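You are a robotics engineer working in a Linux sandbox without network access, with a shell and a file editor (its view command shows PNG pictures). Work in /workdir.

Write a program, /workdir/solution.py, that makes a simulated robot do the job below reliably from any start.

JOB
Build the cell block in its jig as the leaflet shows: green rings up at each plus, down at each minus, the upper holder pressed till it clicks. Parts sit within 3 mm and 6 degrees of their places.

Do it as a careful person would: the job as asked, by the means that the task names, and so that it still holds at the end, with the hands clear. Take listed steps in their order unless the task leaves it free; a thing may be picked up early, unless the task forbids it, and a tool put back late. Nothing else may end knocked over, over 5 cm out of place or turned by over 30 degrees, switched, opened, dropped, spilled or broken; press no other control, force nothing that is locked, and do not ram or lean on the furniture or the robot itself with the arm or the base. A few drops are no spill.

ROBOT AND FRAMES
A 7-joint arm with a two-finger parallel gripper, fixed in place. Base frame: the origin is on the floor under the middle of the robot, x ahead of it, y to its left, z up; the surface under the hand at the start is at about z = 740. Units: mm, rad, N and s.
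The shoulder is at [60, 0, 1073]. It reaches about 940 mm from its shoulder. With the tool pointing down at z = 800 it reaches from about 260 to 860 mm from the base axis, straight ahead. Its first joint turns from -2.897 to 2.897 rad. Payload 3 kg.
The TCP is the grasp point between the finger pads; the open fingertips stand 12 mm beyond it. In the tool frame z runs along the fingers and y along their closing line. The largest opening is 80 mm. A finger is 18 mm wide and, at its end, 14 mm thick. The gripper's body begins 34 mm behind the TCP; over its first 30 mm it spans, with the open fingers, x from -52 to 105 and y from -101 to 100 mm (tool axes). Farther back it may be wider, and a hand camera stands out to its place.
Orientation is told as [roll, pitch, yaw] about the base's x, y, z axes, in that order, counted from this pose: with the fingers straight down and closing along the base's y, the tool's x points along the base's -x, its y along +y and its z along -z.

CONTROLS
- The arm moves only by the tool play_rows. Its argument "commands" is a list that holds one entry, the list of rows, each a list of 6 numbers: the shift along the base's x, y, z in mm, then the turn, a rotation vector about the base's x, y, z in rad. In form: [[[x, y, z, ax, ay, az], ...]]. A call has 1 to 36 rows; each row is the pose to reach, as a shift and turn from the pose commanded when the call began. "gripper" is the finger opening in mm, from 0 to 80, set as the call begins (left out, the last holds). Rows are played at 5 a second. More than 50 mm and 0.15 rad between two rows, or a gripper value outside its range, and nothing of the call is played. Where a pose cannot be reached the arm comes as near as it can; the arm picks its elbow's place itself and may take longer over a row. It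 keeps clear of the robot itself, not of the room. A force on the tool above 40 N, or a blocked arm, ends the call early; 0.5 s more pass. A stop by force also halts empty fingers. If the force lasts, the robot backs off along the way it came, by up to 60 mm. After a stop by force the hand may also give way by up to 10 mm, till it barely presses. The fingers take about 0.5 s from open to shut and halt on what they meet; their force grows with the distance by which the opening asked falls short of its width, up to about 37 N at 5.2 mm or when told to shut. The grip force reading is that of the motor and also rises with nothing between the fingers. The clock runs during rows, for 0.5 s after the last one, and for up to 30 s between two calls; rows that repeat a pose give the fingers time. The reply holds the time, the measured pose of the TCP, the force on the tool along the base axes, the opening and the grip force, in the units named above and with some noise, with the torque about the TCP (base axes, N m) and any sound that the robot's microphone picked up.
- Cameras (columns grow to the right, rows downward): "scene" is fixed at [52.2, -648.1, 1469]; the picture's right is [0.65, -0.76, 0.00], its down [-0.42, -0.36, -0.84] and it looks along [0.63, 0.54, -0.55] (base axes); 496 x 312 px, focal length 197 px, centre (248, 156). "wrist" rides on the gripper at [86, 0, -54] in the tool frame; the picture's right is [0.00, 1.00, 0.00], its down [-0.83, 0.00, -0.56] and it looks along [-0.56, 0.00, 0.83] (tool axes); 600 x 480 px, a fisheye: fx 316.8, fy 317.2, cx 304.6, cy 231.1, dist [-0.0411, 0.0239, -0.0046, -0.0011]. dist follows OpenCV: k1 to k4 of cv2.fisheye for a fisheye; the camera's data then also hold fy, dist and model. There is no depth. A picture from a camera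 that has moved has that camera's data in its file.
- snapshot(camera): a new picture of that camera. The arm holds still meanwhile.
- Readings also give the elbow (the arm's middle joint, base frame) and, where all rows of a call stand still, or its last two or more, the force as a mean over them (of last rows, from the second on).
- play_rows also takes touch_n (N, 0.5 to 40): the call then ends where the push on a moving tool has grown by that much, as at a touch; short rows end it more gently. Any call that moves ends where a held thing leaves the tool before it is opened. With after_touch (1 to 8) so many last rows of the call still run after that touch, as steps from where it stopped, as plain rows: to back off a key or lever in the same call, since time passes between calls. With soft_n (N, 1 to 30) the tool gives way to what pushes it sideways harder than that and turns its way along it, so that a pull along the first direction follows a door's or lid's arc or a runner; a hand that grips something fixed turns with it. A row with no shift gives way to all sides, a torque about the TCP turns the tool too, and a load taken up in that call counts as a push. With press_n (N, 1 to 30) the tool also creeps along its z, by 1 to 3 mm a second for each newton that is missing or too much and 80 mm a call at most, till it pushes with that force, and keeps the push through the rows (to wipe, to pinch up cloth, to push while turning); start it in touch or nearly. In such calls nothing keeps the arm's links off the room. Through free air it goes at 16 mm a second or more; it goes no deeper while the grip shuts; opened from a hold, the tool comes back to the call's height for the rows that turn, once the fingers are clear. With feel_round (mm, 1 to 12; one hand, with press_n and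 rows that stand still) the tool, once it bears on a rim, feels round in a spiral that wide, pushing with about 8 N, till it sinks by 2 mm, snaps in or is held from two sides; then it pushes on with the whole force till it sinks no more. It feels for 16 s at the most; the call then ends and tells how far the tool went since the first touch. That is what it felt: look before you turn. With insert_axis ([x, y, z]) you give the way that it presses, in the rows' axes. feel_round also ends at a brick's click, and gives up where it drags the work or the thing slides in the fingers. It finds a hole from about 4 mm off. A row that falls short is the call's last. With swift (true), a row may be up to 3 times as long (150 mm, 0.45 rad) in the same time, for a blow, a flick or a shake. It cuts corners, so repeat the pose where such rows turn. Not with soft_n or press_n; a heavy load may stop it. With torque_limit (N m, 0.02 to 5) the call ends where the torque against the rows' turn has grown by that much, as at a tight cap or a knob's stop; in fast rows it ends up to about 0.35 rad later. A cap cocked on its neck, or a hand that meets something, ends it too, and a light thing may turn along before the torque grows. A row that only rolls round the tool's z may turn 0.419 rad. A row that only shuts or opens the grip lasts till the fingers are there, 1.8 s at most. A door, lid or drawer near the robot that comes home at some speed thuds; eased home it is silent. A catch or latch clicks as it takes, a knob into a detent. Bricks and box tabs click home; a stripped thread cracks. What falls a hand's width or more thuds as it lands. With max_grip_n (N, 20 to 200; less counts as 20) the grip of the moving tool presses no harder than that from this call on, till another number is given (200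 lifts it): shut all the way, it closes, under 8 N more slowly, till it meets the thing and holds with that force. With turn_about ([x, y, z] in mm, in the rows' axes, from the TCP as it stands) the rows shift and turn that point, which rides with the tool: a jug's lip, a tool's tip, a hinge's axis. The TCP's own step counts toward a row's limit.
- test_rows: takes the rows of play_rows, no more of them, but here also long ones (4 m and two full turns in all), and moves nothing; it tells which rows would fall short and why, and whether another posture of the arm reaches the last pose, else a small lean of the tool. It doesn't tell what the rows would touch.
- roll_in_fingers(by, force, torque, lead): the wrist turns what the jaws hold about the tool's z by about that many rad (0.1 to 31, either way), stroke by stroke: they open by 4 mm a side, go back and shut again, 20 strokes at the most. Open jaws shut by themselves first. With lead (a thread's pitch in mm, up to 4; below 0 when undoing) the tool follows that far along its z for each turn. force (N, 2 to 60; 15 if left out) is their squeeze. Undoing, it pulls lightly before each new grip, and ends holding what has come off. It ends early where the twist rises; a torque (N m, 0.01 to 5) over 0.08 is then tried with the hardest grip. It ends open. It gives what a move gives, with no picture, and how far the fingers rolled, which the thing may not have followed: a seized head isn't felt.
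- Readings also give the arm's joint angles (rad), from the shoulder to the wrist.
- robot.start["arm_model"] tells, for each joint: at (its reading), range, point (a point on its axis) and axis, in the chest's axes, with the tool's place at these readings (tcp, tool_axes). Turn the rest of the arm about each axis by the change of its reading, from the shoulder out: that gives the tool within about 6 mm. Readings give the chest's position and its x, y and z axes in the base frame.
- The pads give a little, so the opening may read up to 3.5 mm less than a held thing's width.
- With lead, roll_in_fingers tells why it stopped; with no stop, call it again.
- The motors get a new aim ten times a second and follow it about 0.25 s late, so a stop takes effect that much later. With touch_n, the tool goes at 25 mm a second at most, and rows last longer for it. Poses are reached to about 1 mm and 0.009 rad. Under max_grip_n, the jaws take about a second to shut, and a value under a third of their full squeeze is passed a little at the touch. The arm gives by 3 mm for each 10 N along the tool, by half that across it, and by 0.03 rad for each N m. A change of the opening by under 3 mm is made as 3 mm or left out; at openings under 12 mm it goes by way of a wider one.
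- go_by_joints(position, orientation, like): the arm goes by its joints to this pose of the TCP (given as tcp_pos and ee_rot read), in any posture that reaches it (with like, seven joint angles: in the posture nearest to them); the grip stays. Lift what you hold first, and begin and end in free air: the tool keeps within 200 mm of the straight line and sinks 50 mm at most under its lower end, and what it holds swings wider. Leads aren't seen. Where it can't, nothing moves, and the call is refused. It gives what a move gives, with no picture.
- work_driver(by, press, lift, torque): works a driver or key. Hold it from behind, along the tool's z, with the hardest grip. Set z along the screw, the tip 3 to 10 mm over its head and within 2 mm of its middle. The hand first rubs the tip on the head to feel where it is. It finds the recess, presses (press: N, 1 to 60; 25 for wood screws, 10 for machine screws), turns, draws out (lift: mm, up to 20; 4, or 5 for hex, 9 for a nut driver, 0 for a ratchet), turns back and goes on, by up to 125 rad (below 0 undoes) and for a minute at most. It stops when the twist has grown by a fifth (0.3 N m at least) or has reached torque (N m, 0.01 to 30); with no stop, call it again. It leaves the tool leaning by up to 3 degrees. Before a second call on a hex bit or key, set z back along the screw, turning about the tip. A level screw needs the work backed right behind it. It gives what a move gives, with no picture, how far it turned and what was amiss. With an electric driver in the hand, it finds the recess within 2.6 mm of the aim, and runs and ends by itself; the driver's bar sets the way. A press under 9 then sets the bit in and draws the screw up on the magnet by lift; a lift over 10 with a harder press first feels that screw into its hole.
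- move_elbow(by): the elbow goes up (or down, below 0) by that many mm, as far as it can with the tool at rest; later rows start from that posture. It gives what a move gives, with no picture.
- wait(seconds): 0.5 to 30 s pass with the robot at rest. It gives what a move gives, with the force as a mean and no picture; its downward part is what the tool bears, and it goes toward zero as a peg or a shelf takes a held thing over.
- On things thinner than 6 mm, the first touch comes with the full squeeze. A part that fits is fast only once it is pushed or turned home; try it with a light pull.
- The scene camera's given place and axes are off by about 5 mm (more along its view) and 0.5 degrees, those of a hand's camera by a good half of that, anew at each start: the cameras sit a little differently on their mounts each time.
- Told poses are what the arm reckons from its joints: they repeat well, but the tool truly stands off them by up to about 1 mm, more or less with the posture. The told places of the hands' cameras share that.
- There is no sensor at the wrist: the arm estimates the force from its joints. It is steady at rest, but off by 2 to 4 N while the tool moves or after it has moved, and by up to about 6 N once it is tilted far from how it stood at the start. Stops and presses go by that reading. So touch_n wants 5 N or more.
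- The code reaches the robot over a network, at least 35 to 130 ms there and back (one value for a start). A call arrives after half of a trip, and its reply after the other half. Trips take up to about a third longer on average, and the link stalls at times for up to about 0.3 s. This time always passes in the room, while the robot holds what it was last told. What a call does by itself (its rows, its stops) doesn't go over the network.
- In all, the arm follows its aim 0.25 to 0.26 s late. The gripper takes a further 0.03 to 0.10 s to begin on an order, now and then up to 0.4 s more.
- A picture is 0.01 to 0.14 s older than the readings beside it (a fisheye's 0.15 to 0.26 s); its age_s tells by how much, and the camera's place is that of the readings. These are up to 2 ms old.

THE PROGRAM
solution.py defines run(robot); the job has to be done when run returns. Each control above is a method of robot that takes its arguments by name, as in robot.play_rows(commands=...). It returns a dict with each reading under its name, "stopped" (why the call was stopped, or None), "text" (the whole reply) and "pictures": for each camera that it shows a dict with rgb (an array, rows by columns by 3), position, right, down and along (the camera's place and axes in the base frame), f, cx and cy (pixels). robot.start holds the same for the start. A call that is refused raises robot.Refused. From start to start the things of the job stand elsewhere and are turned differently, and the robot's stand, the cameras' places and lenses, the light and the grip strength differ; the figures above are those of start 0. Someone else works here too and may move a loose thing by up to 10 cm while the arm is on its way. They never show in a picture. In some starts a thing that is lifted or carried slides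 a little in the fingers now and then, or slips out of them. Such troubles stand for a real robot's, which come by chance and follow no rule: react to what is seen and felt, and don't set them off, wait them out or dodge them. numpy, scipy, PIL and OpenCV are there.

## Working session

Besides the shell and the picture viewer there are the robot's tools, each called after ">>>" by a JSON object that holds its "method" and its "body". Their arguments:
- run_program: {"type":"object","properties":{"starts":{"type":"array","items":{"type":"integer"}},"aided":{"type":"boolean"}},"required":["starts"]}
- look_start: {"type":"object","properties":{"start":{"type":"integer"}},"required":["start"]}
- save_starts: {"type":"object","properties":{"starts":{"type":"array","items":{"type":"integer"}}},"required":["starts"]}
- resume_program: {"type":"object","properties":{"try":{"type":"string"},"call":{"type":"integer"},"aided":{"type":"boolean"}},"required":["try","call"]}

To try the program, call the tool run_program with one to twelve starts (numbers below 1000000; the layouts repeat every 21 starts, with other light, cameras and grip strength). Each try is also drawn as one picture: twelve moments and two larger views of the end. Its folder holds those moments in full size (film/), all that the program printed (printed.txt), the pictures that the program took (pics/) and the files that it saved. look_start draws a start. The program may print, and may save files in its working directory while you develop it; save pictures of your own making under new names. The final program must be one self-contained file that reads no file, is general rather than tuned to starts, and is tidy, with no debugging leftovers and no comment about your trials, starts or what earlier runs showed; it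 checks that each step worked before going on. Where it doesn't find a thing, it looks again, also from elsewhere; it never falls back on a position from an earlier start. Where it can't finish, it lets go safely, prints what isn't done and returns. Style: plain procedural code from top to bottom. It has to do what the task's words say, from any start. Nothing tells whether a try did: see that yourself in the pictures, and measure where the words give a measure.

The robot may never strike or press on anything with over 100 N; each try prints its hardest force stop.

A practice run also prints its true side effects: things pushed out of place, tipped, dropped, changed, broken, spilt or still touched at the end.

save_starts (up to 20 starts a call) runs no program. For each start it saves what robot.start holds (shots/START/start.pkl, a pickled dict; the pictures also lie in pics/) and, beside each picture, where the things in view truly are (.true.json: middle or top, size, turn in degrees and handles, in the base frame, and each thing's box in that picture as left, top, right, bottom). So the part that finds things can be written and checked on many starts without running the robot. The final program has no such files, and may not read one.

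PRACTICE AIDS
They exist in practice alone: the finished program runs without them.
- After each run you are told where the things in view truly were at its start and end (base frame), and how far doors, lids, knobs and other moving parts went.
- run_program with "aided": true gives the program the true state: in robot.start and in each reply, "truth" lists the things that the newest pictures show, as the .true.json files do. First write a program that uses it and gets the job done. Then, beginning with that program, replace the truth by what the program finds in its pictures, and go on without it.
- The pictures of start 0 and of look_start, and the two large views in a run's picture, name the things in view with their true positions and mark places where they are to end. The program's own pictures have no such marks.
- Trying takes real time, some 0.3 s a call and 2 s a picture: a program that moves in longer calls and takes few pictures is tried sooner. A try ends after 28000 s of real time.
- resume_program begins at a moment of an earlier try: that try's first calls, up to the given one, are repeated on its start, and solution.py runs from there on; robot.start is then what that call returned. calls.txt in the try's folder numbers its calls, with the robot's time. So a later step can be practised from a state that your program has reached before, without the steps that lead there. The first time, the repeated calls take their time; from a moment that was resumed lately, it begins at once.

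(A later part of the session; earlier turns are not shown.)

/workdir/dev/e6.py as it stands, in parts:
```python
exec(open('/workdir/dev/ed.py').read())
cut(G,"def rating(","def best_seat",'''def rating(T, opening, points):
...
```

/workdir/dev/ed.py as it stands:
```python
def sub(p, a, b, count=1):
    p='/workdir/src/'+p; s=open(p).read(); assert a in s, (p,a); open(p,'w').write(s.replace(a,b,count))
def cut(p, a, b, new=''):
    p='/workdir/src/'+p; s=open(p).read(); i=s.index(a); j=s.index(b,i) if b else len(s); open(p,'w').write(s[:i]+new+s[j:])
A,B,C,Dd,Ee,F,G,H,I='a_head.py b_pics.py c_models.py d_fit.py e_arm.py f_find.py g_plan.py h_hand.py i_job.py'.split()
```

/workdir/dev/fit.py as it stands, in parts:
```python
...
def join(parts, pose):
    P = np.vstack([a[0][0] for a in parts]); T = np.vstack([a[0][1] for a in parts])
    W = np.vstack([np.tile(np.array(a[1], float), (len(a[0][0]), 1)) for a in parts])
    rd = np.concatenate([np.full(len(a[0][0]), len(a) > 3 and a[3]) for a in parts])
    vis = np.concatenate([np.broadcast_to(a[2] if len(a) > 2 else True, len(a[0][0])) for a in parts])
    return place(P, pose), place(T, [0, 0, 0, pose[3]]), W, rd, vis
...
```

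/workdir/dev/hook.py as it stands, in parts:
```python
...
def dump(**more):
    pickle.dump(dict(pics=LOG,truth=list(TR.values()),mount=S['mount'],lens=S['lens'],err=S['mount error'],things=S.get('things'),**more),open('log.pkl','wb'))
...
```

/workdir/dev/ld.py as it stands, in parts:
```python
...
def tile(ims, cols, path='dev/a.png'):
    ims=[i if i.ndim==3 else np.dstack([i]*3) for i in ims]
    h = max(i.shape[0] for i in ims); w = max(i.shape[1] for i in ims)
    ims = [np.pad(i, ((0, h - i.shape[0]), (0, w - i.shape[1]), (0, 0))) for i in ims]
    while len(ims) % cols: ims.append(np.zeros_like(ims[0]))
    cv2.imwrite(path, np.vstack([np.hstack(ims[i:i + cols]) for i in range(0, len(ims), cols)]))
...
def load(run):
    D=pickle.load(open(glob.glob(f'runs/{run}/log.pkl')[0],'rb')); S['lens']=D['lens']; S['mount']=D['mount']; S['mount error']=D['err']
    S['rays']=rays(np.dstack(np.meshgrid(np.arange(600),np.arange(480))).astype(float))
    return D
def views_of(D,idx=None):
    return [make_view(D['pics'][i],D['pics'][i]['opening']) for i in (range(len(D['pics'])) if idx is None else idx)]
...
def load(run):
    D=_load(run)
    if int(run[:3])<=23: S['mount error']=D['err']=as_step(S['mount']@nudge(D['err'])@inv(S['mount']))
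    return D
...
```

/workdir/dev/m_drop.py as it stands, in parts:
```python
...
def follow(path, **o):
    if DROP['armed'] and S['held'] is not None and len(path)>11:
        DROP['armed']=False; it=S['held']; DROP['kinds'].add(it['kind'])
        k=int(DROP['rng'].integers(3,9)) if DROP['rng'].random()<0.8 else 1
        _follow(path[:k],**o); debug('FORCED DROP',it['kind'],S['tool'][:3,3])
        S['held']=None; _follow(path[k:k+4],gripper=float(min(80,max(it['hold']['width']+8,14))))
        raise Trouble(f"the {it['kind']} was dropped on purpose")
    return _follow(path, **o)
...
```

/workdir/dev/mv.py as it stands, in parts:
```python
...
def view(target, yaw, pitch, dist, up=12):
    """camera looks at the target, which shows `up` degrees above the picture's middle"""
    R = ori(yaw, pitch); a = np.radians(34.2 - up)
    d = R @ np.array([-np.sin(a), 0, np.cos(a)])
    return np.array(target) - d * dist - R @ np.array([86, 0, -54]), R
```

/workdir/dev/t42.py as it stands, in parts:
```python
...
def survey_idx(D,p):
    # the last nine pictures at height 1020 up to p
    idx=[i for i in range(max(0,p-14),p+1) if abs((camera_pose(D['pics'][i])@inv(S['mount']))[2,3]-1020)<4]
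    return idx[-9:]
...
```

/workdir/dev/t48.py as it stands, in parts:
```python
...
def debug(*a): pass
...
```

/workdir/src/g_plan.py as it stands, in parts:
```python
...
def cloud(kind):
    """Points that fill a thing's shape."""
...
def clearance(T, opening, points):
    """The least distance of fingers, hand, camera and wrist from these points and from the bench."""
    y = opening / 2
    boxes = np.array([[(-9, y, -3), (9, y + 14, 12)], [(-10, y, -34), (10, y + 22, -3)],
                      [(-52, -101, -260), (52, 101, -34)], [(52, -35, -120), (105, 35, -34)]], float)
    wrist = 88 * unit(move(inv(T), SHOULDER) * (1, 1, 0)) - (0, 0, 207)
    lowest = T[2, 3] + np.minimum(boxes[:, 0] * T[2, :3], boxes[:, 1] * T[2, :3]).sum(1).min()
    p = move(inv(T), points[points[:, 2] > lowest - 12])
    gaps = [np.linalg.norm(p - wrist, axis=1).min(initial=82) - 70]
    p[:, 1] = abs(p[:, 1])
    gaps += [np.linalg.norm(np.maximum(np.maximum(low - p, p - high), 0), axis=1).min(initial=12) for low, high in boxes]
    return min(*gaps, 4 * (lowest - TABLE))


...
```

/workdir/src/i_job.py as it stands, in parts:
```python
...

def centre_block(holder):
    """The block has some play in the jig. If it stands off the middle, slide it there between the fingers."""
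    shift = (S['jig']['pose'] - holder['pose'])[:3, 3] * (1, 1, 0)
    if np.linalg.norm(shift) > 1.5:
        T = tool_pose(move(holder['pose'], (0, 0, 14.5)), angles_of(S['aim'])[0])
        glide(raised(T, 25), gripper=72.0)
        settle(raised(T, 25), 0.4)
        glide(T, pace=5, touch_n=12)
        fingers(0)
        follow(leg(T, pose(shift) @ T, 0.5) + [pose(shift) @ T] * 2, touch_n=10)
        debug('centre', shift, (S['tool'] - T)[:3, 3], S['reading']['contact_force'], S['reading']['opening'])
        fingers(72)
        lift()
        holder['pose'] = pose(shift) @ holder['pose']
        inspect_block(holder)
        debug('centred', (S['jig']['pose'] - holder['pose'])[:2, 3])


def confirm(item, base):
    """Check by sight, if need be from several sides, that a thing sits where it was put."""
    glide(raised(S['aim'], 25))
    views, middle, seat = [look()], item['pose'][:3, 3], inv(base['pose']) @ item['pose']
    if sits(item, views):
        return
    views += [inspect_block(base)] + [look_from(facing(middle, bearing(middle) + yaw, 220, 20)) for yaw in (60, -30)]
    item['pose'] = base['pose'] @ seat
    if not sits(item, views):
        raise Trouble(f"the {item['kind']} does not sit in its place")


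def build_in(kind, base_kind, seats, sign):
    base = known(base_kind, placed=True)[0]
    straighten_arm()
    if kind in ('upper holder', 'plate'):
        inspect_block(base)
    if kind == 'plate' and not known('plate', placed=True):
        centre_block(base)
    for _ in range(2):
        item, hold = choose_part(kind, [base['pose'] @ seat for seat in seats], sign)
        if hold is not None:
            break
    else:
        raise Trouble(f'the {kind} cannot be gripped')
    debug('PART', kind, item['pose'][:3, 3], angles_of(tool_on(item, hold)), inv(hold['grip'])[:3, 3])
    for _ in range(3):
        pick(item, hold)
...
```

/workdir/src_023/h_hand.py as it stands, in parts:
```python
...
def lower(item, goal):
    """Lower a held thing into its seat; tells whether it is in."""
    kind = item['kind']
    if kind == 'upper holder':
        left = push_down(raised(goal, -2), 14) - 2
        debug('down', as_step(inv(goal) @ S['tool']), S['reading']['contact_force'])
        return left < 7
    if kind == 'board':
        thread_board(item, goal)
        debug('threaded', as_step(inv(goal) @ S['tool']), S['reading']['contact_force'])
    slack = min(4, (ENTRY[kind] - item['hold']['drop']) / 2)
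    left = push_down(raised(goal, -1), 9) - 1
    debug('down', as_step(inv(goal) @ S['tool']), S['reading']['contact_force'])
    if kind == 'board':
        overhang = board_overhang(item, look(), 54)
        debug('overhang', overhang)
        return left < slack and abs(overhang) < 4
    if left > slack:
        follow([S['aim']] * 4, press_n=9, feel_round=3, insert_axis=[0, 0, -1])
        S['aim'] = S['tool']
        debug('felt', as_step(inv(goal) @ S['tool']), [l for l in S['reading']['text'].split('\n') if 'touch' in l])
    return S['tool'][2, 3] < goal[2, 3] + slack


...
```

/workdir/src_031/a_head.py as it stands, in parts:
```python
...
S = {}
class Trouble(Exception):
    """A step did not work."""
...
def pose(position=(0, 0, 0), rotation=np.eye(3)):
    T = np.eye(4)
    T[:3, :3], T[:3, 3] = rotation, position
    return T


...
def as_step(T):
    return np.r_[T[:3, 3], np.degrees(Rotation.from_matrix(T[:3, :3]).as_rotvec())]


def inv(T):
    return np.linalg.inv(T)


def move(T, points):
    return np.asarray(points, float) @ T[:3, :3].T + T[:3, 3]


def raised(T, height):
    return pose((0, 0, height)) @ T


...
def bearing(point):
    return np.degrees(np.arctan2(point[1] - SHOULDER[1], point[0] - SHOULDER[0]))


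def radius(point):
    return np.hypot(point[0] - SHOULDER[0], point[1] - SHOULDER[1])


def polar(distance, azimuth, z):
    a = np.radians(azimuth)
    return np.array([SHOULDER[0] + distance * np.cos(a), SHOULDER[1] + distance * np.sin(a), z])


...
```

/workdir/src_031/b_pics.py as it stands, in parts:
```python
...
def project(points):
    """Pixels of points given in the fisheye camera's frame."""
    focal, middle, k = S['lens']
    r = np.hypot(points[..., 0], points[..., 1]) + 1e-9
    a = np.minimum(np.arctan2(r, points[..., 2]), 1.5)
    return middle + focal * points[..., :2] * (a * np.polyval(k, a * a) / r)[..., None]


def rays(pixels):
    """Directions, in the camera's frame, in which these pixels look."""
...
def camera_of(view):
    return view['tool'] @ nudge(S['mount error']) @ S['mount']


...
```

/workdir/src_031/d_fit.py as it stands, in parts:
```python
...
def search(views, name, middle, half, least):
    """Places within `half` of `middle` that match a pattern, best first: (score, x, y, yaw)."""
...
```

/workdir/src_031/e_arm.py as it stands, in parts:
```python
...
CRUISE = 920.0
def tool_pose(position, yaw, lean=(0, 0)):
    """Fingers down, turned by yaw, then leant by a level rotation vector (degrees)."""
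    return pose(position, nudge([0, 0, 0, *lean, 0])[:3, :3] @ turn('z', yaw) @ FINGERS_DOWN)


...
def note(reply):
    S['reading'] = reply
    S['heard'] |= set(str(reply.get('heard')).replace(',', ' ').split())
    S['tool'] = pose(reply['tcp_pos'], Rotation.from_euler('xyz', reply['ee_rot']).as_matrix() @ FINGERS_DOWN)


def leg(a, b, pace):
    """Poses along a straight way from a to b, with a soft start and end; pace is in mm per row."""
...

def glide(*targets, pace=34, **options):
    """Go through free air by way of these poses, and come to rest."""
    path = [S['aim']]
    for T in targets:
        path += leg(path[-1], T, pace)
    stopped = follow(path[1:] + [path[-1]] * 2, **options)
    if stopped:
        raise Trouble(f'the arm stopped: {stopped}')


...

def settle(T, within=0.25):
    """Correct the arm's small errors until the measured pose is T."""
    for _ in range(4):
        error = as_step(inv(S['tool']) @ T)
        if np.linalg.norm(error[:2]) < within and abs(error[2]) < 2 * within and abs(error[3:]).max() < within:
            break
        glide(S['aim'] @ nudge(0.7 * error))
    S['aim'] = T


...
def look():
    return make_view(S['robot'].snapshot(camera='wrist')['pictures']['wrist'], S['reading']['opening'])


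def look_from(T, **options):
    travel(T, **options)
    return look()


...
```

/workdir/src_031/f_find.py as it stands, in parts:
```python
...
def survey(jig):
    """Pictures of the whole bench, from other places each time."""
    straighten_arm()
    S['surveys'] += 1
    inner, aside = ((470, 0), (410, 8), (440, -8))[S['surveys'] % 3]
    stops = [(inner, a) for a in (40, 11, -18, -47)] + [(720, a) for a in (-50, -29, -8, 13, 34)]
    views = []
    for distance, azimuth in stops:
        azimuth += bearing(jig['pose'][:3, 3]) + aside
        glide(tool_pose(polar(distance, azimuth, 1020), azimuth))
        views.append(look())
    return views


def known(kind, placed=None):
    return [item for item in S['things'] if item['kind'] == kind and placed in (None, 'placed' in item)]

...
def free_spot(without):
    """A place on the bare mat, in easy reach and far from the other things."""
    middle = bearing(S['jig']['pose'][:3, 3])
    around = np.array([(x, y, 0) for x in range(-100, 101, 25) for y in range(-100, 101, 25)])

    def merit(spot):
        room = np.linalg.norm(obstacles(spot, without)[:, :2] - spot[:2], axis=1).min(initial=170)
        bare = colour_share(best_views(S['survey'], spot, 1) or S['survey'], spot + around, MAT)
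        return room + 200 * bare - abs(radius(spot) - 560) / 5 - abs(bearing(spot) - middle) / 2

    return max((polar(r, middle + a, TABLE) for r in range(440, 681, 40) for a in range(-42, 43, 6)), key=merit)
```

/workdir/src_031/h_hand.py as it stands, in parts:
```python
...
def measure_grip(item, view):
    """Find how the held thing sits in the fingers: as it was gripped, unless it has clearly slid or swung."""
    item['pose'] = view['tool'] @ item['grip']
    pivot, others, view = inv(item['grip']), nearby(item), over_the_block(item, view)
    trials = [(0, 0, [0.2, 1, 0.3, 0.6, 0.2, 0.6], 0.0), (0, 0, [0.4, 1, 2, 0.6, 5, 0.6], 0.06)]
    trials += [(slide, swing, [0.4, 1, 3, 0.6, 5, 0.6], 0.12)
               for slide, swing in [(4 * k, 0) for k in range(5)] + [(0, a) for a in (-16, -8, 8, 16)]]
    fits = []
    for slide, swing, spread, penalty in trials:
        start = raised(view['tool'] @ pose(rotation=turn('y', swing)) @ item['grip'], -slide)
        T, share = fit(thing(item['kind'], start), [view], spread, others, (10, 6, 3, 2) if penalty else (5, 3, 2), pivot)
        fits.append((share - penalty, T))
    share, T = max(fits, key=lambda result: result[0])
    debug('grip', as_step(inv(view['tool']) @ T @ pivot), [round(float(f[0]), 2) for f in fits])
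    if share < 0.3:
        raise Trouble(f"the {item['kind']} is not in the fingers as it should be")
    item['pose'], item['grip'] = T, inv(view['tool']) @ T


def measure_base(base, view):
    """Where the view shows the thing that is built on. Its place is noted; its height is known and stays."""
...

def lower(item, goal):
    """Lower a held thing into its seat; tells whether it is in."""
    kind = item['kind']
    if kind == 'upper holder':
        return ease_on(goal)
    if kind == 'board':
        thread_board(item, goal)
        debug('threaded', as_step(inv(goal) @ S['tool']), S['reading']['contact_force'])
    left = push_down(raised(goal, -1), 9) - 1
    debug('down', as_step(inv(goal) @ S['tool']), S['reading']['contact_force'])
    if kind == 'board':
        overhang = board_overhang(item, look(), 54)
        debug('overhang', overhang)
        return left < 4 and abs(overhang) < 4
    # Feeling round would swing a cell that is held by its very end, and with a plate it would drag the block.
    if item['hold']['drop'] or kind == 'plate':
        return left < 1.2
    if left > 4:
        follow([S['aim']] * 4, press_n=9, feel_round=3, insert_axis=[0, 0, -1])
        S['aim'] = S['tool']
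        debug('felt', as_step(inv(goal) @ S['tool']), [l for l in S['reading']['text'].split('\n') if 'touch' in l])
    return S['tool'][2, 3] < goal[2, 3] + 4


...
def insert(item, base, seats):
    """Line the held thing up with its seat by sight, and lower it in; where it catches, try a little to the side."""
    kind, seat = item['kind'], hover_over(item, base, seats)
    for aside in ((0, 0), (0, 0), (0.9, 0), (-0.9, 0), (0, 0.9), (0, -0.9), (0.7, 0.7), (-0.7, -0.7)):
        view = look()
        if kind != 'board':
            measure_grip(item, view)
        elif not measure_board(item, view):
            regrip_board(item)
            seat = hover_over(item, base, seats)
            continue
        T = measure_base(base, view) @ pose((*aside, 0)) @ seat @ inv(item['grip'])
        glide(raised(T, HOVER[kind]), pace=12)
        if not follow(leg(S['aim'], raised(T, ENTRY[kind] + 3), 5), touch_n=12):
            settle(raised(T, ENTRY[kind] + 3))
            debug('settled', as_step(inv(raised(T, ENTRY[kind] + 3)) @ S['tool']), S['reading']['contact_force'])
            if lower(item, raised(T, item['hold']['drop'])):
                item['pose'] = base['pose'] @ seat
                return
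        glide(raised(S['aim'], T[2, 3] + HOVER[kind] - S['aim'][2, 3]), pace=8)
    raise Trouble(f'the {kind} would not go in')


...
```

```bash
cd /workdir; grep -n -A14 "FORCED DROP board" runs/032_start58/full.txt | cut -c1-170;  grep -n "propped\|pick board\|PART board" runs/032_start58/full.txt | cut -c1-170; echo; grep -n -B22 "would not go in" runs/032_start57/full.txt | cut -c1-170 | head -60
```

```text
250:[565 p156] FORCED DROP board [672.4 487.4 920.4]
251-[566 p156] >> None {'heard': 'thud'} [587.4, 422.8, 919.9]
252-board: the board was dropped on purpose
253-[587 p165] propped board [663.07 486.67 740.32 yaw 7.47 tilt 7.16 -51.00] 0.2626728110599078 0.5199115044247787
254-[587 p165] CHECKPOINT stock
255-[587 p165] STEP board
256-[587 p165] PART board [663.07 486.67 740.32] [187.72 -25.92  -2.38] [-60.  11.  33.]
257-[590 p166] locate board [0.07 0.94 0.41] 0.74
258-[592 p167] propped board [662.46 488.10 740.79 yaw 7.57 tilt 6.45 -50.58] 0.6301369863013698 0.7959183673469388
259-[592 p167] locate board [-0.68  0.48  0.07] 0.8
260-[592 p167] locate board [0.05 0.11 0.25] 0.77
261-[599 p167] pick board [  0.39  -0.25 -11.83   0.15  -0.    -0.01] width 0.0 23.7
262-board: the fingers missed the board
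263-[620 p176] propped board [663.19 487.45 739.51 yaw 7.73 tilt 7.18 -50.78] 0.3028169014084507 0.6323851203501094
264-[620 p176] CHECKPOINT stock
64:[179 p59] propped cell [711.62 -96.79 759.38 yaw 126.13 tilt -24.29 48.58] 0.32673267326732675 0.6720257234726688
75:[213 p70] propped cell [711.53 -96.81 760.17 yaw 131.84 tilt -24.34 48.56] 0.2852233676975945 0.6291390728476821
116:[306 p92] propped cell [711.33 -97.06 760.40 yaw 133.14 tilt -23.98 48.85] 0.20333333333333334 0.6105610561056105
143:[371 p110] propped cell [711.10 -97.12 760.06 yaw 87.03 tilt -24.39 48.43] 0.29605263157894735 0.5801282051282052
149:[396 p121] propped cell [711.29 -96.70 760.62 yaw 108.46 tilt -24.05 48.62] 0.2852233676975945 0.6120401337792643
245:[554 p154] PART board [718.54 526.14 747.5 ] [  3.08   1.18 -21.97] [-0.    0.   67.83]
249:[563 p156] pick board [-0.3   0.44  0.31 -0.04 -0.   -0.11] width 1.0 33.0
253:[587 p165] propped board [663.07 486.67 740.32 yaw 7.47 tilt 7.16 -51.00] 0.2626728110599078 0.5199115044247787
256:[587 p165] PART board [663.07 486.67 740.32] [187.72 -25.92  -2.38] [-60.  11.  33.]
258:[592 p167] propped board [662.46 488.10 740.79 yaw 7.57 tilt 6.45 -50.58] 0.6301369863013698 0.7959183673469388
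261:[599 p167] pick board [  0.39  -0.25 -11.83   0.15  -0.    -0.01] width 0.0 23.7
263:[620 p176] propped board [663.19 487.45 739.51 yaw 7.73 tilt 7.18 -50.78] 0.3028169014084507 0.6323851203501094
266:[620 p176] PART board [663.19 487.45 739.51] [187.88 -26.31  -2.98] [-40.  11.  33.]
270:[632 p178] pick board [ -0.2    0.12 -11.08  -0.34   0.26   0.  ] width 0.0 23.2
272:[653 p187] propped board [662.83 486.73 739.66 yaw 7.21 tilt 6.77 -50.73] 0.2834008097165992 0.5958646616541353
275:[653 p187] PART board [662.83 486.73 739.66] [189.06 -25.54  -9.84] [-20.    12.17  33.  ]
279:[661 p189] pick board [  0.45   0.21 -11.1    0.14  -0.26   0.02] width 0.0 26.3
282:[684 p198] propped board [663.00 487.07 739.71 yaw 7.40 tilt 6.98 -51.02] 0.2448512585812357 0.5154867256637168
285:[684 p198] PART board [663.   487.07 739.71] [187.58 -25.88  -2.62] [-60.  11.  33.]
289:[692 p200] pick board [  0.18  -0.2  -10.36   0.11  -0.06   0.09] width 0.0 26.0
291:[713 p209] propped board [662.51 486.47 740.23 yaw 7.39 tilt 6.88 -50.77] 0.32629107981220656 0.6359649122807017
294:[713 p209] PART board [662.51 486.47 740.23] [187.54 -26.46  -2.81] [-40.  11.  33.]
298:[721 p211] pick board [ -0.15  -0.58 -11.04   0.42   0.2   -0.07] width 0.0 23.1
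301:[744 p220] propped board [662.41 486.68 740.62 yaw 7.30 tilt 6.87 -50.76] 0.2692307692307692 0.5977443609022557
304:[744 p220] PART board [662.41 486.68 740.62] [189.15 -25.43  -9.8 ] [-20.    12.17  33.  ]
308:[754 p222] pick board [ -0.16   0.34 -10.61   0.28  -0.31  -0.12] width 0.0 23.6
310:[775 p231] propped board [662.85 486.90 739.73 yaw 7.23 tilt 6.66 -50.74] 0.2745995423340961 0.5342163355408388
313:[775 p231] PART board [662.85 486.9  739.73] [187.35 -26.57  -2.9 ] [-60.  11.  33.]
317:[786 p233] pick board [ -0.1   -0.05 -11.59   0.36   0.23   0.02] width 0.0 25.4
320:[809 p242] propped board [664.31 486.64 739.75 yaw 7.32 tilt 6.63 -50.77] 0.32 0.6157205240174672
323:[809 p242] PART board [664.31 486.64 739.75] [187.38 -26.49  -3.19] [-40.  11.  33.]
327:[819 p244] pick board [  0.08   0.06 -11.06   0.26   0.07   0.12] width 0.0 25.4

182-[414 p99] settled [ 0.16  0.1   0.41 -0.    0.15  0.21] [-1.8, -1.3, 1.2]
183-[415 p99] down [-0.34  0.83 -1.57 -0.12  0.15  0.21] [-2.9, -0.5, 2.4]
184-[417 p100] grip [ 0.28 -0.05 -0.18 -0.21  0.15  0.08] [0.73, 0.67, 0.61, 0.61, 0.26, 0.1, 0.06, 0.08, 0.2, 0.15, 0.61]
185-[417 p100] base [-0.13 -0.13  0.72  0.    0.    0.02] 0.82
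186-[423 p100] settled [-0.1  -0.21  0.14 -0.1   0.02  0.25] [-2.0, -2.0, 1.2]
187-[424 p100] down [-0.19  0.02 -1.76  0.3  -0.09 -0.21] [-1.9, -1.0, 1.2]
188-[426 p101] grip [ 0.53 -0.08 -0.27 -0.2   1.01  0.13] [0.72, 0.64, 0.58, 0.58, 0.25, 0.19, 0.11, 0.12, 0.15, 0.58, 0.56]
189-[426 p101] base [-0.04  0.13  0.63  0.    0.   -0.03] 0.81
190-[429 p101] settled [-0.04 -0.05 -0.2   0.11 -0.23 -0.01] [-2.2, 0.0, 0.5]
191-[430 p101] down [-0.75 -0.27 -7.4   0.16 -0.23 -0.01] [-2.4, -0.2, 2.4]
192-[432 p102] grip [ 0.19 -0.03 -0.22 -0.22  0.61  0.1 ] [0.75, 0.68, 0.62, 0.62, 0.25, 0.08, 0.16, 0.2, 0.21, 0.09, 0.62]
193-[432 p102] base [ 0.04  0.17  0.66  0.    0.   -0.02] 0.8
194-[438 p102] settled [-0.19 -0.71  0.41 -0.11  0.44  0.08] [0.0, -0.1, 1.9]
195-[439 p102] down [-0.15 -0.29 -1.98 -0.23  0.1  -0.04] [-2.2, 0.9, 9.2]
196-[441 p103] grip [ 0.01 -0.11 -0.03 -0.22  0.3  -0.03] [0.71, 0.65, 0.59, 0.59, 0.27, 0.14, 0.16, 0.18, 0.24, 0.13, 0.59]
197-[441 p103] base [-0.04 -0.23  0.46  0.    0.    0.05] 0.82
198-[444 p103] settled [-0.13 -0.09  0.08  0.13 -0.17  0.09] [-0.8, -0.4, 0.4]
199-[445 p103] down [-0.77  0.03 -7.4   0.13 -0.17  0.09] [0.3, -0.2, 0.1]
200-[447 p104] grip [ 0.21 -0.07 -0.16 -0.05  0.87 -0.07] [0.75, 0.68, 0.62, 0.62, 0.28, 0.16, 0.16, 0.26, 0.23, 0.18, 0.62]
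201-[447 p104] base [0.03 0.12 0.54 0.   0.   0.  ] 0.81
202-[453 p104] settled [ 0.12  0.17 -0.39  0.3   0.01 -0.1 ] [-0.6, 0.8, -0.9]
203-[454 p104] down [ 0.03 -0.53 -2.49  0.3   0.01 -0.1 ] [-0.8, 1.8, 0.6]
204:minus cell in the near row, column 2: the cell would not go in
--
224-[518 p119] settled [-0.04 -0.16 -0.25 -0.04 -0.07 -0.12] [-1.4, 0.9, 0.2]
225-[519 p119] down [ 0.04  0.71 -3.05 -0.21 -0.07 -0.12] [-2.3, 1.3, 0.5]
226-[521 p120] grip [ 0.19  0.02 -0.12  0.02  0.09  0.02] [0.75, 0.69, 0.63, 0.63, 0.28, 0.16, 0.15, 0.17, 0.16, 0.17, 0.63]
227-[521 p120] base [-0.29  0.03  0.69  0.    0.    0.01] 0.83
228-[527 p120] settled [ 0.46  0.4   0.18 -0.02 -0.03 -0.09] [-0.7, 1.2, -0.2]
229-[528 p120] down [ 0.22 -0.22 -3.02 -0.13  0.02 -0.09] [-0.1, 1.3, 2.0]
230-[530 p121] grip [ 0.35 -0.03 -0.26  0.13  0.64 -0.03] [0.78, 0.72, 0.66, 0.66, 0.32, 0.15, 0.13, 0.13, 0.14, 0.13, 0.66]
231-[530 p121] base [-0.05 -0.11  0.66  0.    0.   -0.  ] 0.82
232-[536 p121] settled [-0.12  0.24  0.4  -0.29 -0.08 -0.07] [-1.4, 0.5, 0.3]
233-[537 p121] down [-0.3   0.22 -3.29 -0.57 -0.08 -0.07] [-1.6, 0.6, 0.5]
234-[539 p122] grip [ 0.43  0.14 -0.2   0.15  1.09  0.06] [0.75, 0.69, 0.63, 0.63, 0.22, 0.26, 0.11, 0.16, 0.09, 0.62, 0.63]
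235-[539 p122] base [-0.16 -0.09  0.42  0.    0.   -0.  ] 0.82
236-[541 p122] settled [-0.21  0.04  0.18 -0.02 -0.07  0.05] [2.1, 0.2, -0.2]
237-[542 p122] down [-0.17 -0.37 -3.62 -0.13 -0.07  0.05] [1.0, -0.1, 1.9]
238-[544 p123] grip [-0.03 -0.   -0.02  0.09  0.4   0.12] [0.75, 0.69, 0.63, 0.63, 0.26, 0.18, 0.17, 0.18, 0.19, 0.12, 0.63]
239-[544 p123] base [-0.02  0.01  0.57  0.    0.   -0.01] 0.83
240-[546 p123] settled [-0.08  0.05  0.1  -0.17 -0.07 -0.02] [-0.5, -0.4, 0.8]
241-[547 p123] down [ 0.06  0.15 -3.31 -0.45  0.04  0.04] [-1.2, -1.0, 2.5]
242-[549 p124] grip [ 0.18  0.08 -0.09 -0.1   0.72 -0.05] [0.71, 0.63, 0.57, 0.57, 0.29, 0.19, 0.13, 0.15, 0.19, 0.17, 0.59]
243-[549 p124] base [ 0.23  0.08  0.57  0.    0.   -0.01] 0.83
244-[555 p124] settled [-0.09  0.08  0.02 -0.27 -0.26 -0.14] [0.3, -0.5, 0.1]
245-[556 p124] down [ 0.21 -0.23 -3.3  -0.26 -0.26 -0.02] [-0.1, -1.4, 1.0]
246:minus cell in the near row, column 2: the cell would not go in
--
266-[615 p139] settled [-0.07  0.02  0.3  -0.23  0.15  0.09] [-0.3, 1.2, 1.3]
267-[616 p139] down [-0.57  0.55 -2.79 -0.17  0.15  0.09] [-1.8, 1.9, 8.2]
268-[618 p140] grip [ 0.2   0.1  -0.17  0.   -0.07  0.06] [0.78, 0.78, 0.72, 0.7, 0.48, 0.22, 0.2, 0.3, 0.28, 0.16, 0.7]
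269-[618 p140] base [-0.04 -0.12  0.53  0.    0.   -0.01] 0.81
270-[623 p140] settled [-0.05  0.13  0.33  0.06 -0.09  0.2 ] [0.2, 0.6, 1.4]
271-[624 p140] down [-0.15 -0.24 -2.87 -0.05 -0.32  0.2 ] [-1.3, 0.1, 7.7]
272-[626 p141] grip [ 0.54 -0.11 -0.33 -0.23  0.89 -0.04] [0.8, 0.72, 0.66, 0.66, 0.25, 0.28, 0.19, 0.36, 0.35, 0.65, 0.66]
273-[626 p141] base [-0.07  0.25  0.71  0.    0.    0.02] 0.81
274-[628 p141] settled [ 0.01 -0.07  0.09  0.01  0.23  0.17] [-1.0, 0.6, 2.9]
275-[629 p141] down [-0.03  0.14 -2.71 -0.28  0.11  0.22] [-4.2, 1.8, 9.5]
276-[631 p142] grip [ 0.36 -0.12 -0.24 -0.23  0.94 -0.05] [0.79, 0.73, 0.67, 0.67, 0.38, 0.36, 0.22, 0.37, 0.66, 0.2, 0.67]
277-[631 p142] base [ 0.08 -0.15  0.64  0.    0.   -0.02] 0.84
```

```bash
cd /workdir; cat > dev/t65.py <<'E'
import glob,re,sys,numpy as np
for r in sorted(sum((glob.glob(f'/workdir/runs/{a}_*') for a in sys.argv[1:]),[])):
    cur=None; R={'cell':[],'end':[],'plate':[],'lower':[],'board':[]}
    for l in open(r+'/full.txt'):
        m=re.search(r'\] PART (\w+)',l)
        if m: cur=m.group(1); cur='end' if cur=='cell' and '38.5' in l.split('[')[-1] else cur
        m=re.search(r'\] down \[([^\]]*)\]',l)
        if m and cur in R: R[cur].append(float(m.group(1).split()[2]))
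    f=lambda v:' '.join(f'{x:.1f}' for x in v[:12])
    print(r[14:],'| low',f(R['lower']),'| cell med',f"{np.median([x for x in R['cell'] if x>-4]):.1f}",'| end',f(R['end']),'| plate',f(R['plate']))
E
python dev/t65.py 031 032
```

```text
031_start42 | low -0.1 | cell med -0.3 | end -0.1 0.6 -4.8 0.8 | plate 0.2 -0.3 -0.1
031_start43 | low -0.2 | cell med 0.1 | end 0.2 1.2 1.2 | plate -1.0 -4.8 -0.9 -1.1
031_start44 | low -0.2 | cell med 0.6 | end 1.0 -6.4 -4.8 1.8 -4.7 1.3 | plate -1.1 0.4 -1.1
031_start45 | low -0.8 | cell med -0.4 | end -0.2 -4.6 0.5 -5.0 -4.7 -4.7 1.2 | plate -4.0 -3.8 -3.9 -0.4 -3.7 -0.2 -3.4 -3.4 -3.9 -0.1
031_start46 | low -0.9 | cell med -0.5 | end 0.6 1.0 0.8 | plate -0.4 -0.0 -0.9
031_start47 | low -0.0 | cell med 0.5 | end 1.1 -0.1 0.7 | plate -0.9 -0.2 -0.3
031_start48 | low -0.7 | cell med -0.2 | end 0.6 0.7 0.9 | plate 0.2 0.0 -0.0
031_start49 | low -3.1 | cell med -0.1 | end -4.1 -4.0 -4.2 -3.8 -4.0 1.0 -4.4 -4.2 -4.4 -4.3 -4.2 1.4 | plate -0.1 -0.8 -1.3 -1.6 -1.1
031_start50 | low -0.6 | cell med -0.3 | end 1.0 0.9 0.8 | plate -0.7 -2.8 -0.4 -0.5
031_start51 | low -0.4 | cell med -0.4 | end 1.3 0.6 -4.6 -4.5 -4.7 1.1 | plate 0.0 -0.1 -3.4 -3.3 -3.4 -0.2
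031_start52 | low -1.2 | cell med -0.1 | end 0.9 0.9 1.0 | plate -0.4 -0.2 0.3
031_start53 | low -0.3 | cell med -0.2 | end 0.8 0.9 0.5 | plate -0.4 -0.2 -0.6
032_start54 | low -5.6 -4.5 | cell med -0.1 | end -4.4 -4.2 -4.2 0.6 | plate 
032_start55 | low -0.0 | cell med -0.0 | end -4.3 0.2 0.7 0.1 | plate -0.7 -4.0 -0.6 -2.6 -3.6 -4.2 -2.9 -3.4 -1.0
032_start56 | low -1.0 | cell med 0.2 | end -0.3 -0.2 0.6 | plate -3.4 -0.1 -0.2 -0.0
032_start57 | low 0.9 | cell med -0.3 | end -1.4 -1.6 -1.6 -1.8 -7.4 -2.0 -7.4 -2.5 -2.7 -2.9 -3.0 -3.0 | plate -0.8 -0.5 -2.8 -0.5
032_start58 | low -0.1 | cell med 0.4 | end 1.8 0.6 1.6 | plate 
032_start59 | low -0.8 | cell med -0.5 | end  | plate 
032_start60 | low -0.5 | cell med -0.1 | end 1.1 0.7 0.9 | plate -0.0 0.0 0.5
032_start61 | low 0.1 | cell med 0.1 | end 0.9 1.7 0.5 | plate -1.2 -2.1 -2.2 -2.1 -5.8 -2.0 -1.8 -2.3 -5.7 0.3 -0.1
032_start63 | low -1.0 | cell med 0.5 | end -0.1 -3.4 -3.6 -3.8 0.9 -3.9 -3.8 -3.6 -3.7 -4.0 0.5 | plate 0.3 -2.4 -2.1 -3.4 -1.1 -2.9 -2.9 -4.1 -2.5 -2.1 -2.0 -4.8
032_start64 | low 0.2 | cell med -0.5 | end 1.2 2.1 1.5 | plate -0.6 -0.6 -1.4 -1.1
032_start66 | low 0.3 | cell med -0.0 | end 0.6 1.3 0.6 | plate 0.1 0.1 0.0
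032_start72 | low -0.4 | cell med -0.0 | end  | plate 
```

```bash
cd /workdir; cat > /tmp/e.py <<'E'
exec(open('/workdir/dev/ed.py').read())
cut(I,'def centre_block','def confirm(')
sub(I,'''    if kind == 'plate' and not known('plate', placed=True):
        centre_block(base)
''','')
sub(G,'''    lowest = T[2, 3] + np.minimum(boxes[:, 0] * T[2, :3], boxes[:, 1] * T[2, :3]).sum(1).min()
''','''    up = np.array([T[2, 0], -abs(T[2, 1]), T[2, 2]])
    lowest = T[2, 3] + np.minimum(boxes[:, 0] * up, boxes[:, 1] * up).sum(1).min()
''')
cut(Ee,'def glide(','def settle(','''def through(*targets, pace=34):
    """The path by way of these poses, with a rest at its end."""
    path = [S['aim']]
    for T in targets:
        path += leg(path[-1], T, pace)
    return path[1:] + [path[-1]] * 2


def must(stopped):
    if stopped:
        raise Trouble(f'the arm stopped: {stopped}')


def glide(*targets, pace=34, **options):
    """Go through free air by way of these poses."""
    must(follow(through(*targets, pace=pace), **options))


def aloft(T):
    """The pose above T, drawn in from the back of the bench, where the hand can turn and cruise."""
    p = T[:3, 3]
    return pose(polar(min(radius(p), 680), bearing(p), max(p[2], CRUISE)), T[:3, :3])


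def above(T):
    return raised(T, max(0, CRUISE - T[2, 3]))


def route(T):
    """The path up, across and down to T."""
    here = S['aim']
    if np.linalg.norm(as_step(inv(here) @ T)[3:]) < 25 and min(here[2, 3], T[2, 3]) >= CRUISE:
        return through(T)
    return through(above(here), aloft(here), aloft(T), above(T), T)


def unwind():
    """Take up the arm's plainest posture, high over the front of the bench."""
    azimuth = bearing(S['aim'][:3, 3])
    T, yaw = tool_pose(polar(460, azimuth, 1020), azimuth), float(np.radians(azimuth))
    follow(route(T))
    note(S['robot'].go_by_joints(position=T[:3, 3].tolist(), orientation=[0, 0, yaw],
                                 like=[yaw, -0.3, 0, 2.55, 0, 0.9, 0]))
    S['aim'] = T
    debug('straight', S['reading']['joint angles'], (S['tool'] - T)[:3, 3])


def straighten_arm():
    """Over many moves the elbow wanders round to the side, or the wrist flips over; bring them back in line."""
    joints = S['reading']['joint angles']
    if abs(joints[2]) > 0.5 or abs(joints[4]) > 2:
        unwind()


def travel(T, **options):
    """Go to T; if a joint comes to its end on the way, start over from the plainest posture."""
    stopped = follow(route(T), **options)
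    if stopped == 'out of reach':
        unwind()
        stopped = follow(route(T), **options)
    must(stopped)


''')
sub(F,'''        glide(tool_pose(polar(distance, azimuth, 1020), azimuth))
        views.append(look())
''','''        views.append(look_from(tool_pose(polar(distance, azimuth, 1020), azimuth)))
''')
sub(F,'''    """A place on the bare mat, in easy reach and far from the other things."""
    middle = bearing(S['jig']['pose'][:3, 3])
''','''    """A place on the bare mat, in easy reach and far from the other things and from the bench's front edge."""
    jig = S['jig']['pose']
    middle = bearing(jig[:3, 3])
''')
sub(F,'''        return room + 200 * bare - abs(radius(spot) - 560) / 5 - abs(bearing(spot) - middle) / 2
''','''        forward = max(0, -60 - move(inv(jig), spot)[1])
        return room + 200 * bare - forward / 2 - abs(radius(spot) - 560) / 5 - abs(bearing(spot) - middle) / 2
''')
sub(H,"trials = [(0, 0, [0.2, 1, 0.3, 0.6, 0.2, 0.6], 0.0)","trials = [(0, 0, [0.2, 1, 0, 0.6, 0.2, 0.6], 0.0)")
sub(H,'''def lower(item, goal):
    """Lower a held thing into its seat; tells whether it is in."""''','''def lower(item, goal, slack):
    """Lower a held thing into its seat; tells whether it is in, or for a shallow seat within `slack` of that."""''')
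sub(H,"return left < 1.2","return left < slack")
sub(H,'''    for aside in ((0, 0), (0, 0), (0.9, 0), (-0.9, 0), (0, 0.9), (0, -0.9), (0.7, 0.7), (-0.7, -0.7)):
''','''    for k, aside in enumerate(((0, 0), (0, 0), (0, -0.9), (0, 0.9), (-0.9, 0), (0.9, 0),
                               (-0.8, -0.8), (0.8, 0.8), (-0.8, 0.8), (0.8, -0.8))):
''')
sub(H,'''        T = measure_base(base, view) @ pose((*aside, 0)) @ seat @ inv(item['grip'])
''','''        under = measure_base(base, view)
        if kind in ('upper holder', 'plate'):
            # The play of the layers adds up, so the upper ones keep toward the middle of the jig.
            under = under @ pose((0, np.clip(move(inv(under), S['jig']['pose'][:3, 3])[1] / 2, -0.8, 0.8), 0))
        T = under @ pose((*aside, 0)) @ seat @ inv(item['grip'])
''')
sub(H,"if lower(item, raised(T, item['hold']['drop'])):","if lower(item, raised(T, item['hold']['drop']), min(1.2 + 0.25 * k, 2.3)):")
E
python /tmp/e.py; grep -n "straighten_arm\|glide(\*" src/*.py; cat dev/t42.py dev/t48.py
```

```text
src/e_arm.py:80:def glide(*targets, pace=34, **options):
src/e_arm.py:114:def straighten_arm():
src/f_find.py:54:    straighten_arm()
src/h_hand.py:144:    glide(*(seat @ pose((side * shift, 0, height))
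src/i_job.py:134:    straighten_arm()
src/i_job.py:186:    straighten_arm()
exec(open('dev/ld.py').read())
import re
def surveys(run):
    L=open(f'runs/{run}/full.txt').read().split('\n')
    return [int(re.match(r'\[\d+ p(\d+)',l).group(1)) for l in L if 'CHECKPOINT stock' in l]
def survey_idx(D,p):
    # the last nine pictures at height 1020 up to p
    idx=[i for i in range(max(0,p-14),p+1) if abs((camera_pose(D['pics'][i])@inv(S['mount']))[2,3]-1020)<4]
    return idx[-9:]
if __name__=='__main__':
  for run in sys.argv[1:]:
    D=load(run)
    for p in surveys(run)[:7]:
        idx=survey_idx(D,p); V=views_of(D,idx)
        S['things']=D['pics'][min(p+1,len(D['pics'])-1)]['things']; S['jig']=S['things'][0]
        allt=S['things']; S['things']=[t for t in allt if not(t['kind']=='cell' and end_up(t)==0)]
        for sc,x,y,yaw in search(V,'lying cell',polar(600,bearing(S['jig']['pose'][:3,3])-8,0),640,0.45)[:3]:
            show=best_views(V,np.array([x,y,750.]))
            out=[]
            for a in (0,180):
                T=flat(x,y,750.5,yaw+a)@pose((4.85,0,0),turn('y',90))
                T2,sh=refit(thing('cell',T),show)
                band=T2[:3,3]+28.6*T2[:3,2]+np.array([(0,0,10.3)])+np.outer([-2,0,2],T2[:3,2])
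                out.append(f'{sh:.2f} band {colour_share(show,band,GREY):.2f} d {np.linalg.norm((T2-T)[:2,3]):.1f} z {T2[2,3]:.1f}')
            print(run,p,f'{sc:.2f} {x:.0f} {y:.0f} {yaw}',' | '.join(out))
__name__='x'
exec(open('dev/t42.py').read())
import zlib
def debug(*a): pass
run=sys.argv[1]; D=load(run)
for p in surveys(run)[:int(sys.argv[2])]:
    idx=survey_idx(D,p); V=views_of(D,idx)
    th=D['pics'][idx[0]]['things']; S['things']=[t for t in th if 'placed' in t]; S['jig']=S['things'][0]; S['tried']=[]
    survey=lambda jig: V
    t=time.time(); take_stock()
    print(run,p,{k:len(known(k)) for k in PARTS},[ (t['kind'],desc(t['pose'])) for t in S['things'] if end_up(t)==0],round(time.time()-t))
    for it in S['things']:
        if end_up(it)==0 and it['kind']=='lower holder':
            for sign in (1,0):
                t=time.time(); seats=on_the_mat(it,sign); h=choose_grasp(it,seats,grasps(it,True))
                print(sign,None if h is None else (inv(h['grip'])[:3,3],angles_of(tool_on(it,h)),angles_of(best_seat(h,seats,obstacles(seats[0][:3,3],it))[1]@inv(h['grip']))),time.time()-t)
```

```bash
cd /workdir; python - <<'E'
exec(open('/workdir/dev/ed.py').read())
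sub(Ee,"""    S['aim'] = T
    debug('straight'""","""    S['aim'] = S['tool'] if S['reading']['stopped'] else T
    debug('straight'""")
E
cat > dev/t66.py <<'E'
__name__='x'
exec(open('dev/t42.py').read())
import zlib
# all surveys after which fewer than 12 cells were known
CASES=[]
for r in sorted(glob.glob('runs/026_*')+glob.glob('runs/031_*')+glob.glob('runs/032_*')):
    run=r[5:]; L=open(r+'/full.txt').read().split('\n'); out=[]
    for l in L:
        if 'CHECKPOINT stock' in l:
            c,p=map(int,re.match(r'\[(\d+) p(\d+)',l).groups())
            st=pickle.loads(zlib.decompress(open(f'{r}/state_{c}.pkl','rb').read()))
            cells=[t for t in st['things'] if t['kind']=='cell']
            odd=[t for t in cells if 0.12<abs(t['pose'][2,2])<0.97 or (abs(t['pose'][2,2])<.12 and t['pose'][2,3]>754)]
            CASES.append((run,c,p,len(cells),[t['pose'] for t in odd]))
            if len(cells)!=12 or odd: out.append(f'{c}:{len(cells)}'+'*'*len(odd))
    if out: print(run,' '.join(out))
pickle.dump(CASES,open('dev/cases.pkl','wb'))
E
python dev/t66.py
```

```text
026_start25 197:12* 355:12* 405:12* 428:12* 451:12* 474:12* 543:12*
032_start54 325:12* 359:12*
032_start55 124:11 274:11 310:11 362:11 427:11 448:12* 497:12*
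032_start56 339:11 405:12*
032_start58 179:12* 213:12* 306:12* 375:11 396:12*
032_start59 191:11 226:11* 299:11 356:11 391:11 499:11 584:11 609:11 634:11 659:11 686:11 711:11 736:11 761:11
032_start61 246:12*
032_start64 142:11 429:12* 486:11* 540:12** 656:11 715:12*
032_start72 150:11 181:12* 232:11 264:11 329:11 354:11 379:11 404:11 431:11 456:11 481:11 506:11
```

```bash
cd /workdir; cat > dev/t67.py <<'E'
__name__='x'
exec(open('dev/t42.py').read())
import zlib
def state(run,c): return pickle.loads(zlib.decompress(open(f'runs/{run}/state_{c}.pkl','rb').read()))
def without(view, items):
    label=view['label'].copy(); seen=inv(camera_of(view))
    for item in items:
        points=move(seen@item['pose'],cloud(item['kind'])*1.1)
        if points[:,2].min()>20:
            cv2.fillConvexPoly(label,cv2.convexHull(np.rint(project(points)).astype(np.int32)),HIDDEN)
    return dict(view,label=label)
CASES=pickle.load(open('dev/cases.pkl','rb'))
if len(sys.argv)>1 and sys.argv[1]=='show':
  ims=[]; cur=None
  for run,c,p,n,odd in CASES:
    if n==12 or (run[-2:] in('59','72') and c>400) or (run[-2:]=='55' and c in (310,362)): continue
    if cur!=run: D=load(run); cur=run
    st=state(run,c); S['things']=st['things']; S['jig']=st['jig']; V=views_of(D,survey_idx(D,p))
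    best=(0,None)
    for v in V:
        m=without(v,known('cell'))
        nn,lab,stt,cen=cv2.connectedComponentsWithStats((m['label']==PURPLE).astype(np.uint8))
        for k in range(1,nn):
            d=rays(cen[k])@camera_of(v)[:3,:3].T
            if stt[k,4]>best[0] and d[2]<-.5: best=(stt[k,4],v,cen[k].astype(int))
    if best[1] is None: print(run,c,'nothing'); continue
    u,w=best[2]; half=70; im=np.pad(np.clip(best[1]['rgb'][...,::-1],0,255).astype(np.uint8),((half,half),(half,half),(0,0)))
    im=cv2.resize(im[w:w+2*half,u:u+2*half],None,fx=1.8,fy=1.8,interpolation=cv2.INTER_CUBIC); cv2.putText(im,f'{run[-2:]}:{c} {best[0]}',(3,14),0,.5,(255,255,255),2); ims.append(im)
  tile(ims,5)
E
python dev/t67.py show
```

```text
(no output)
```

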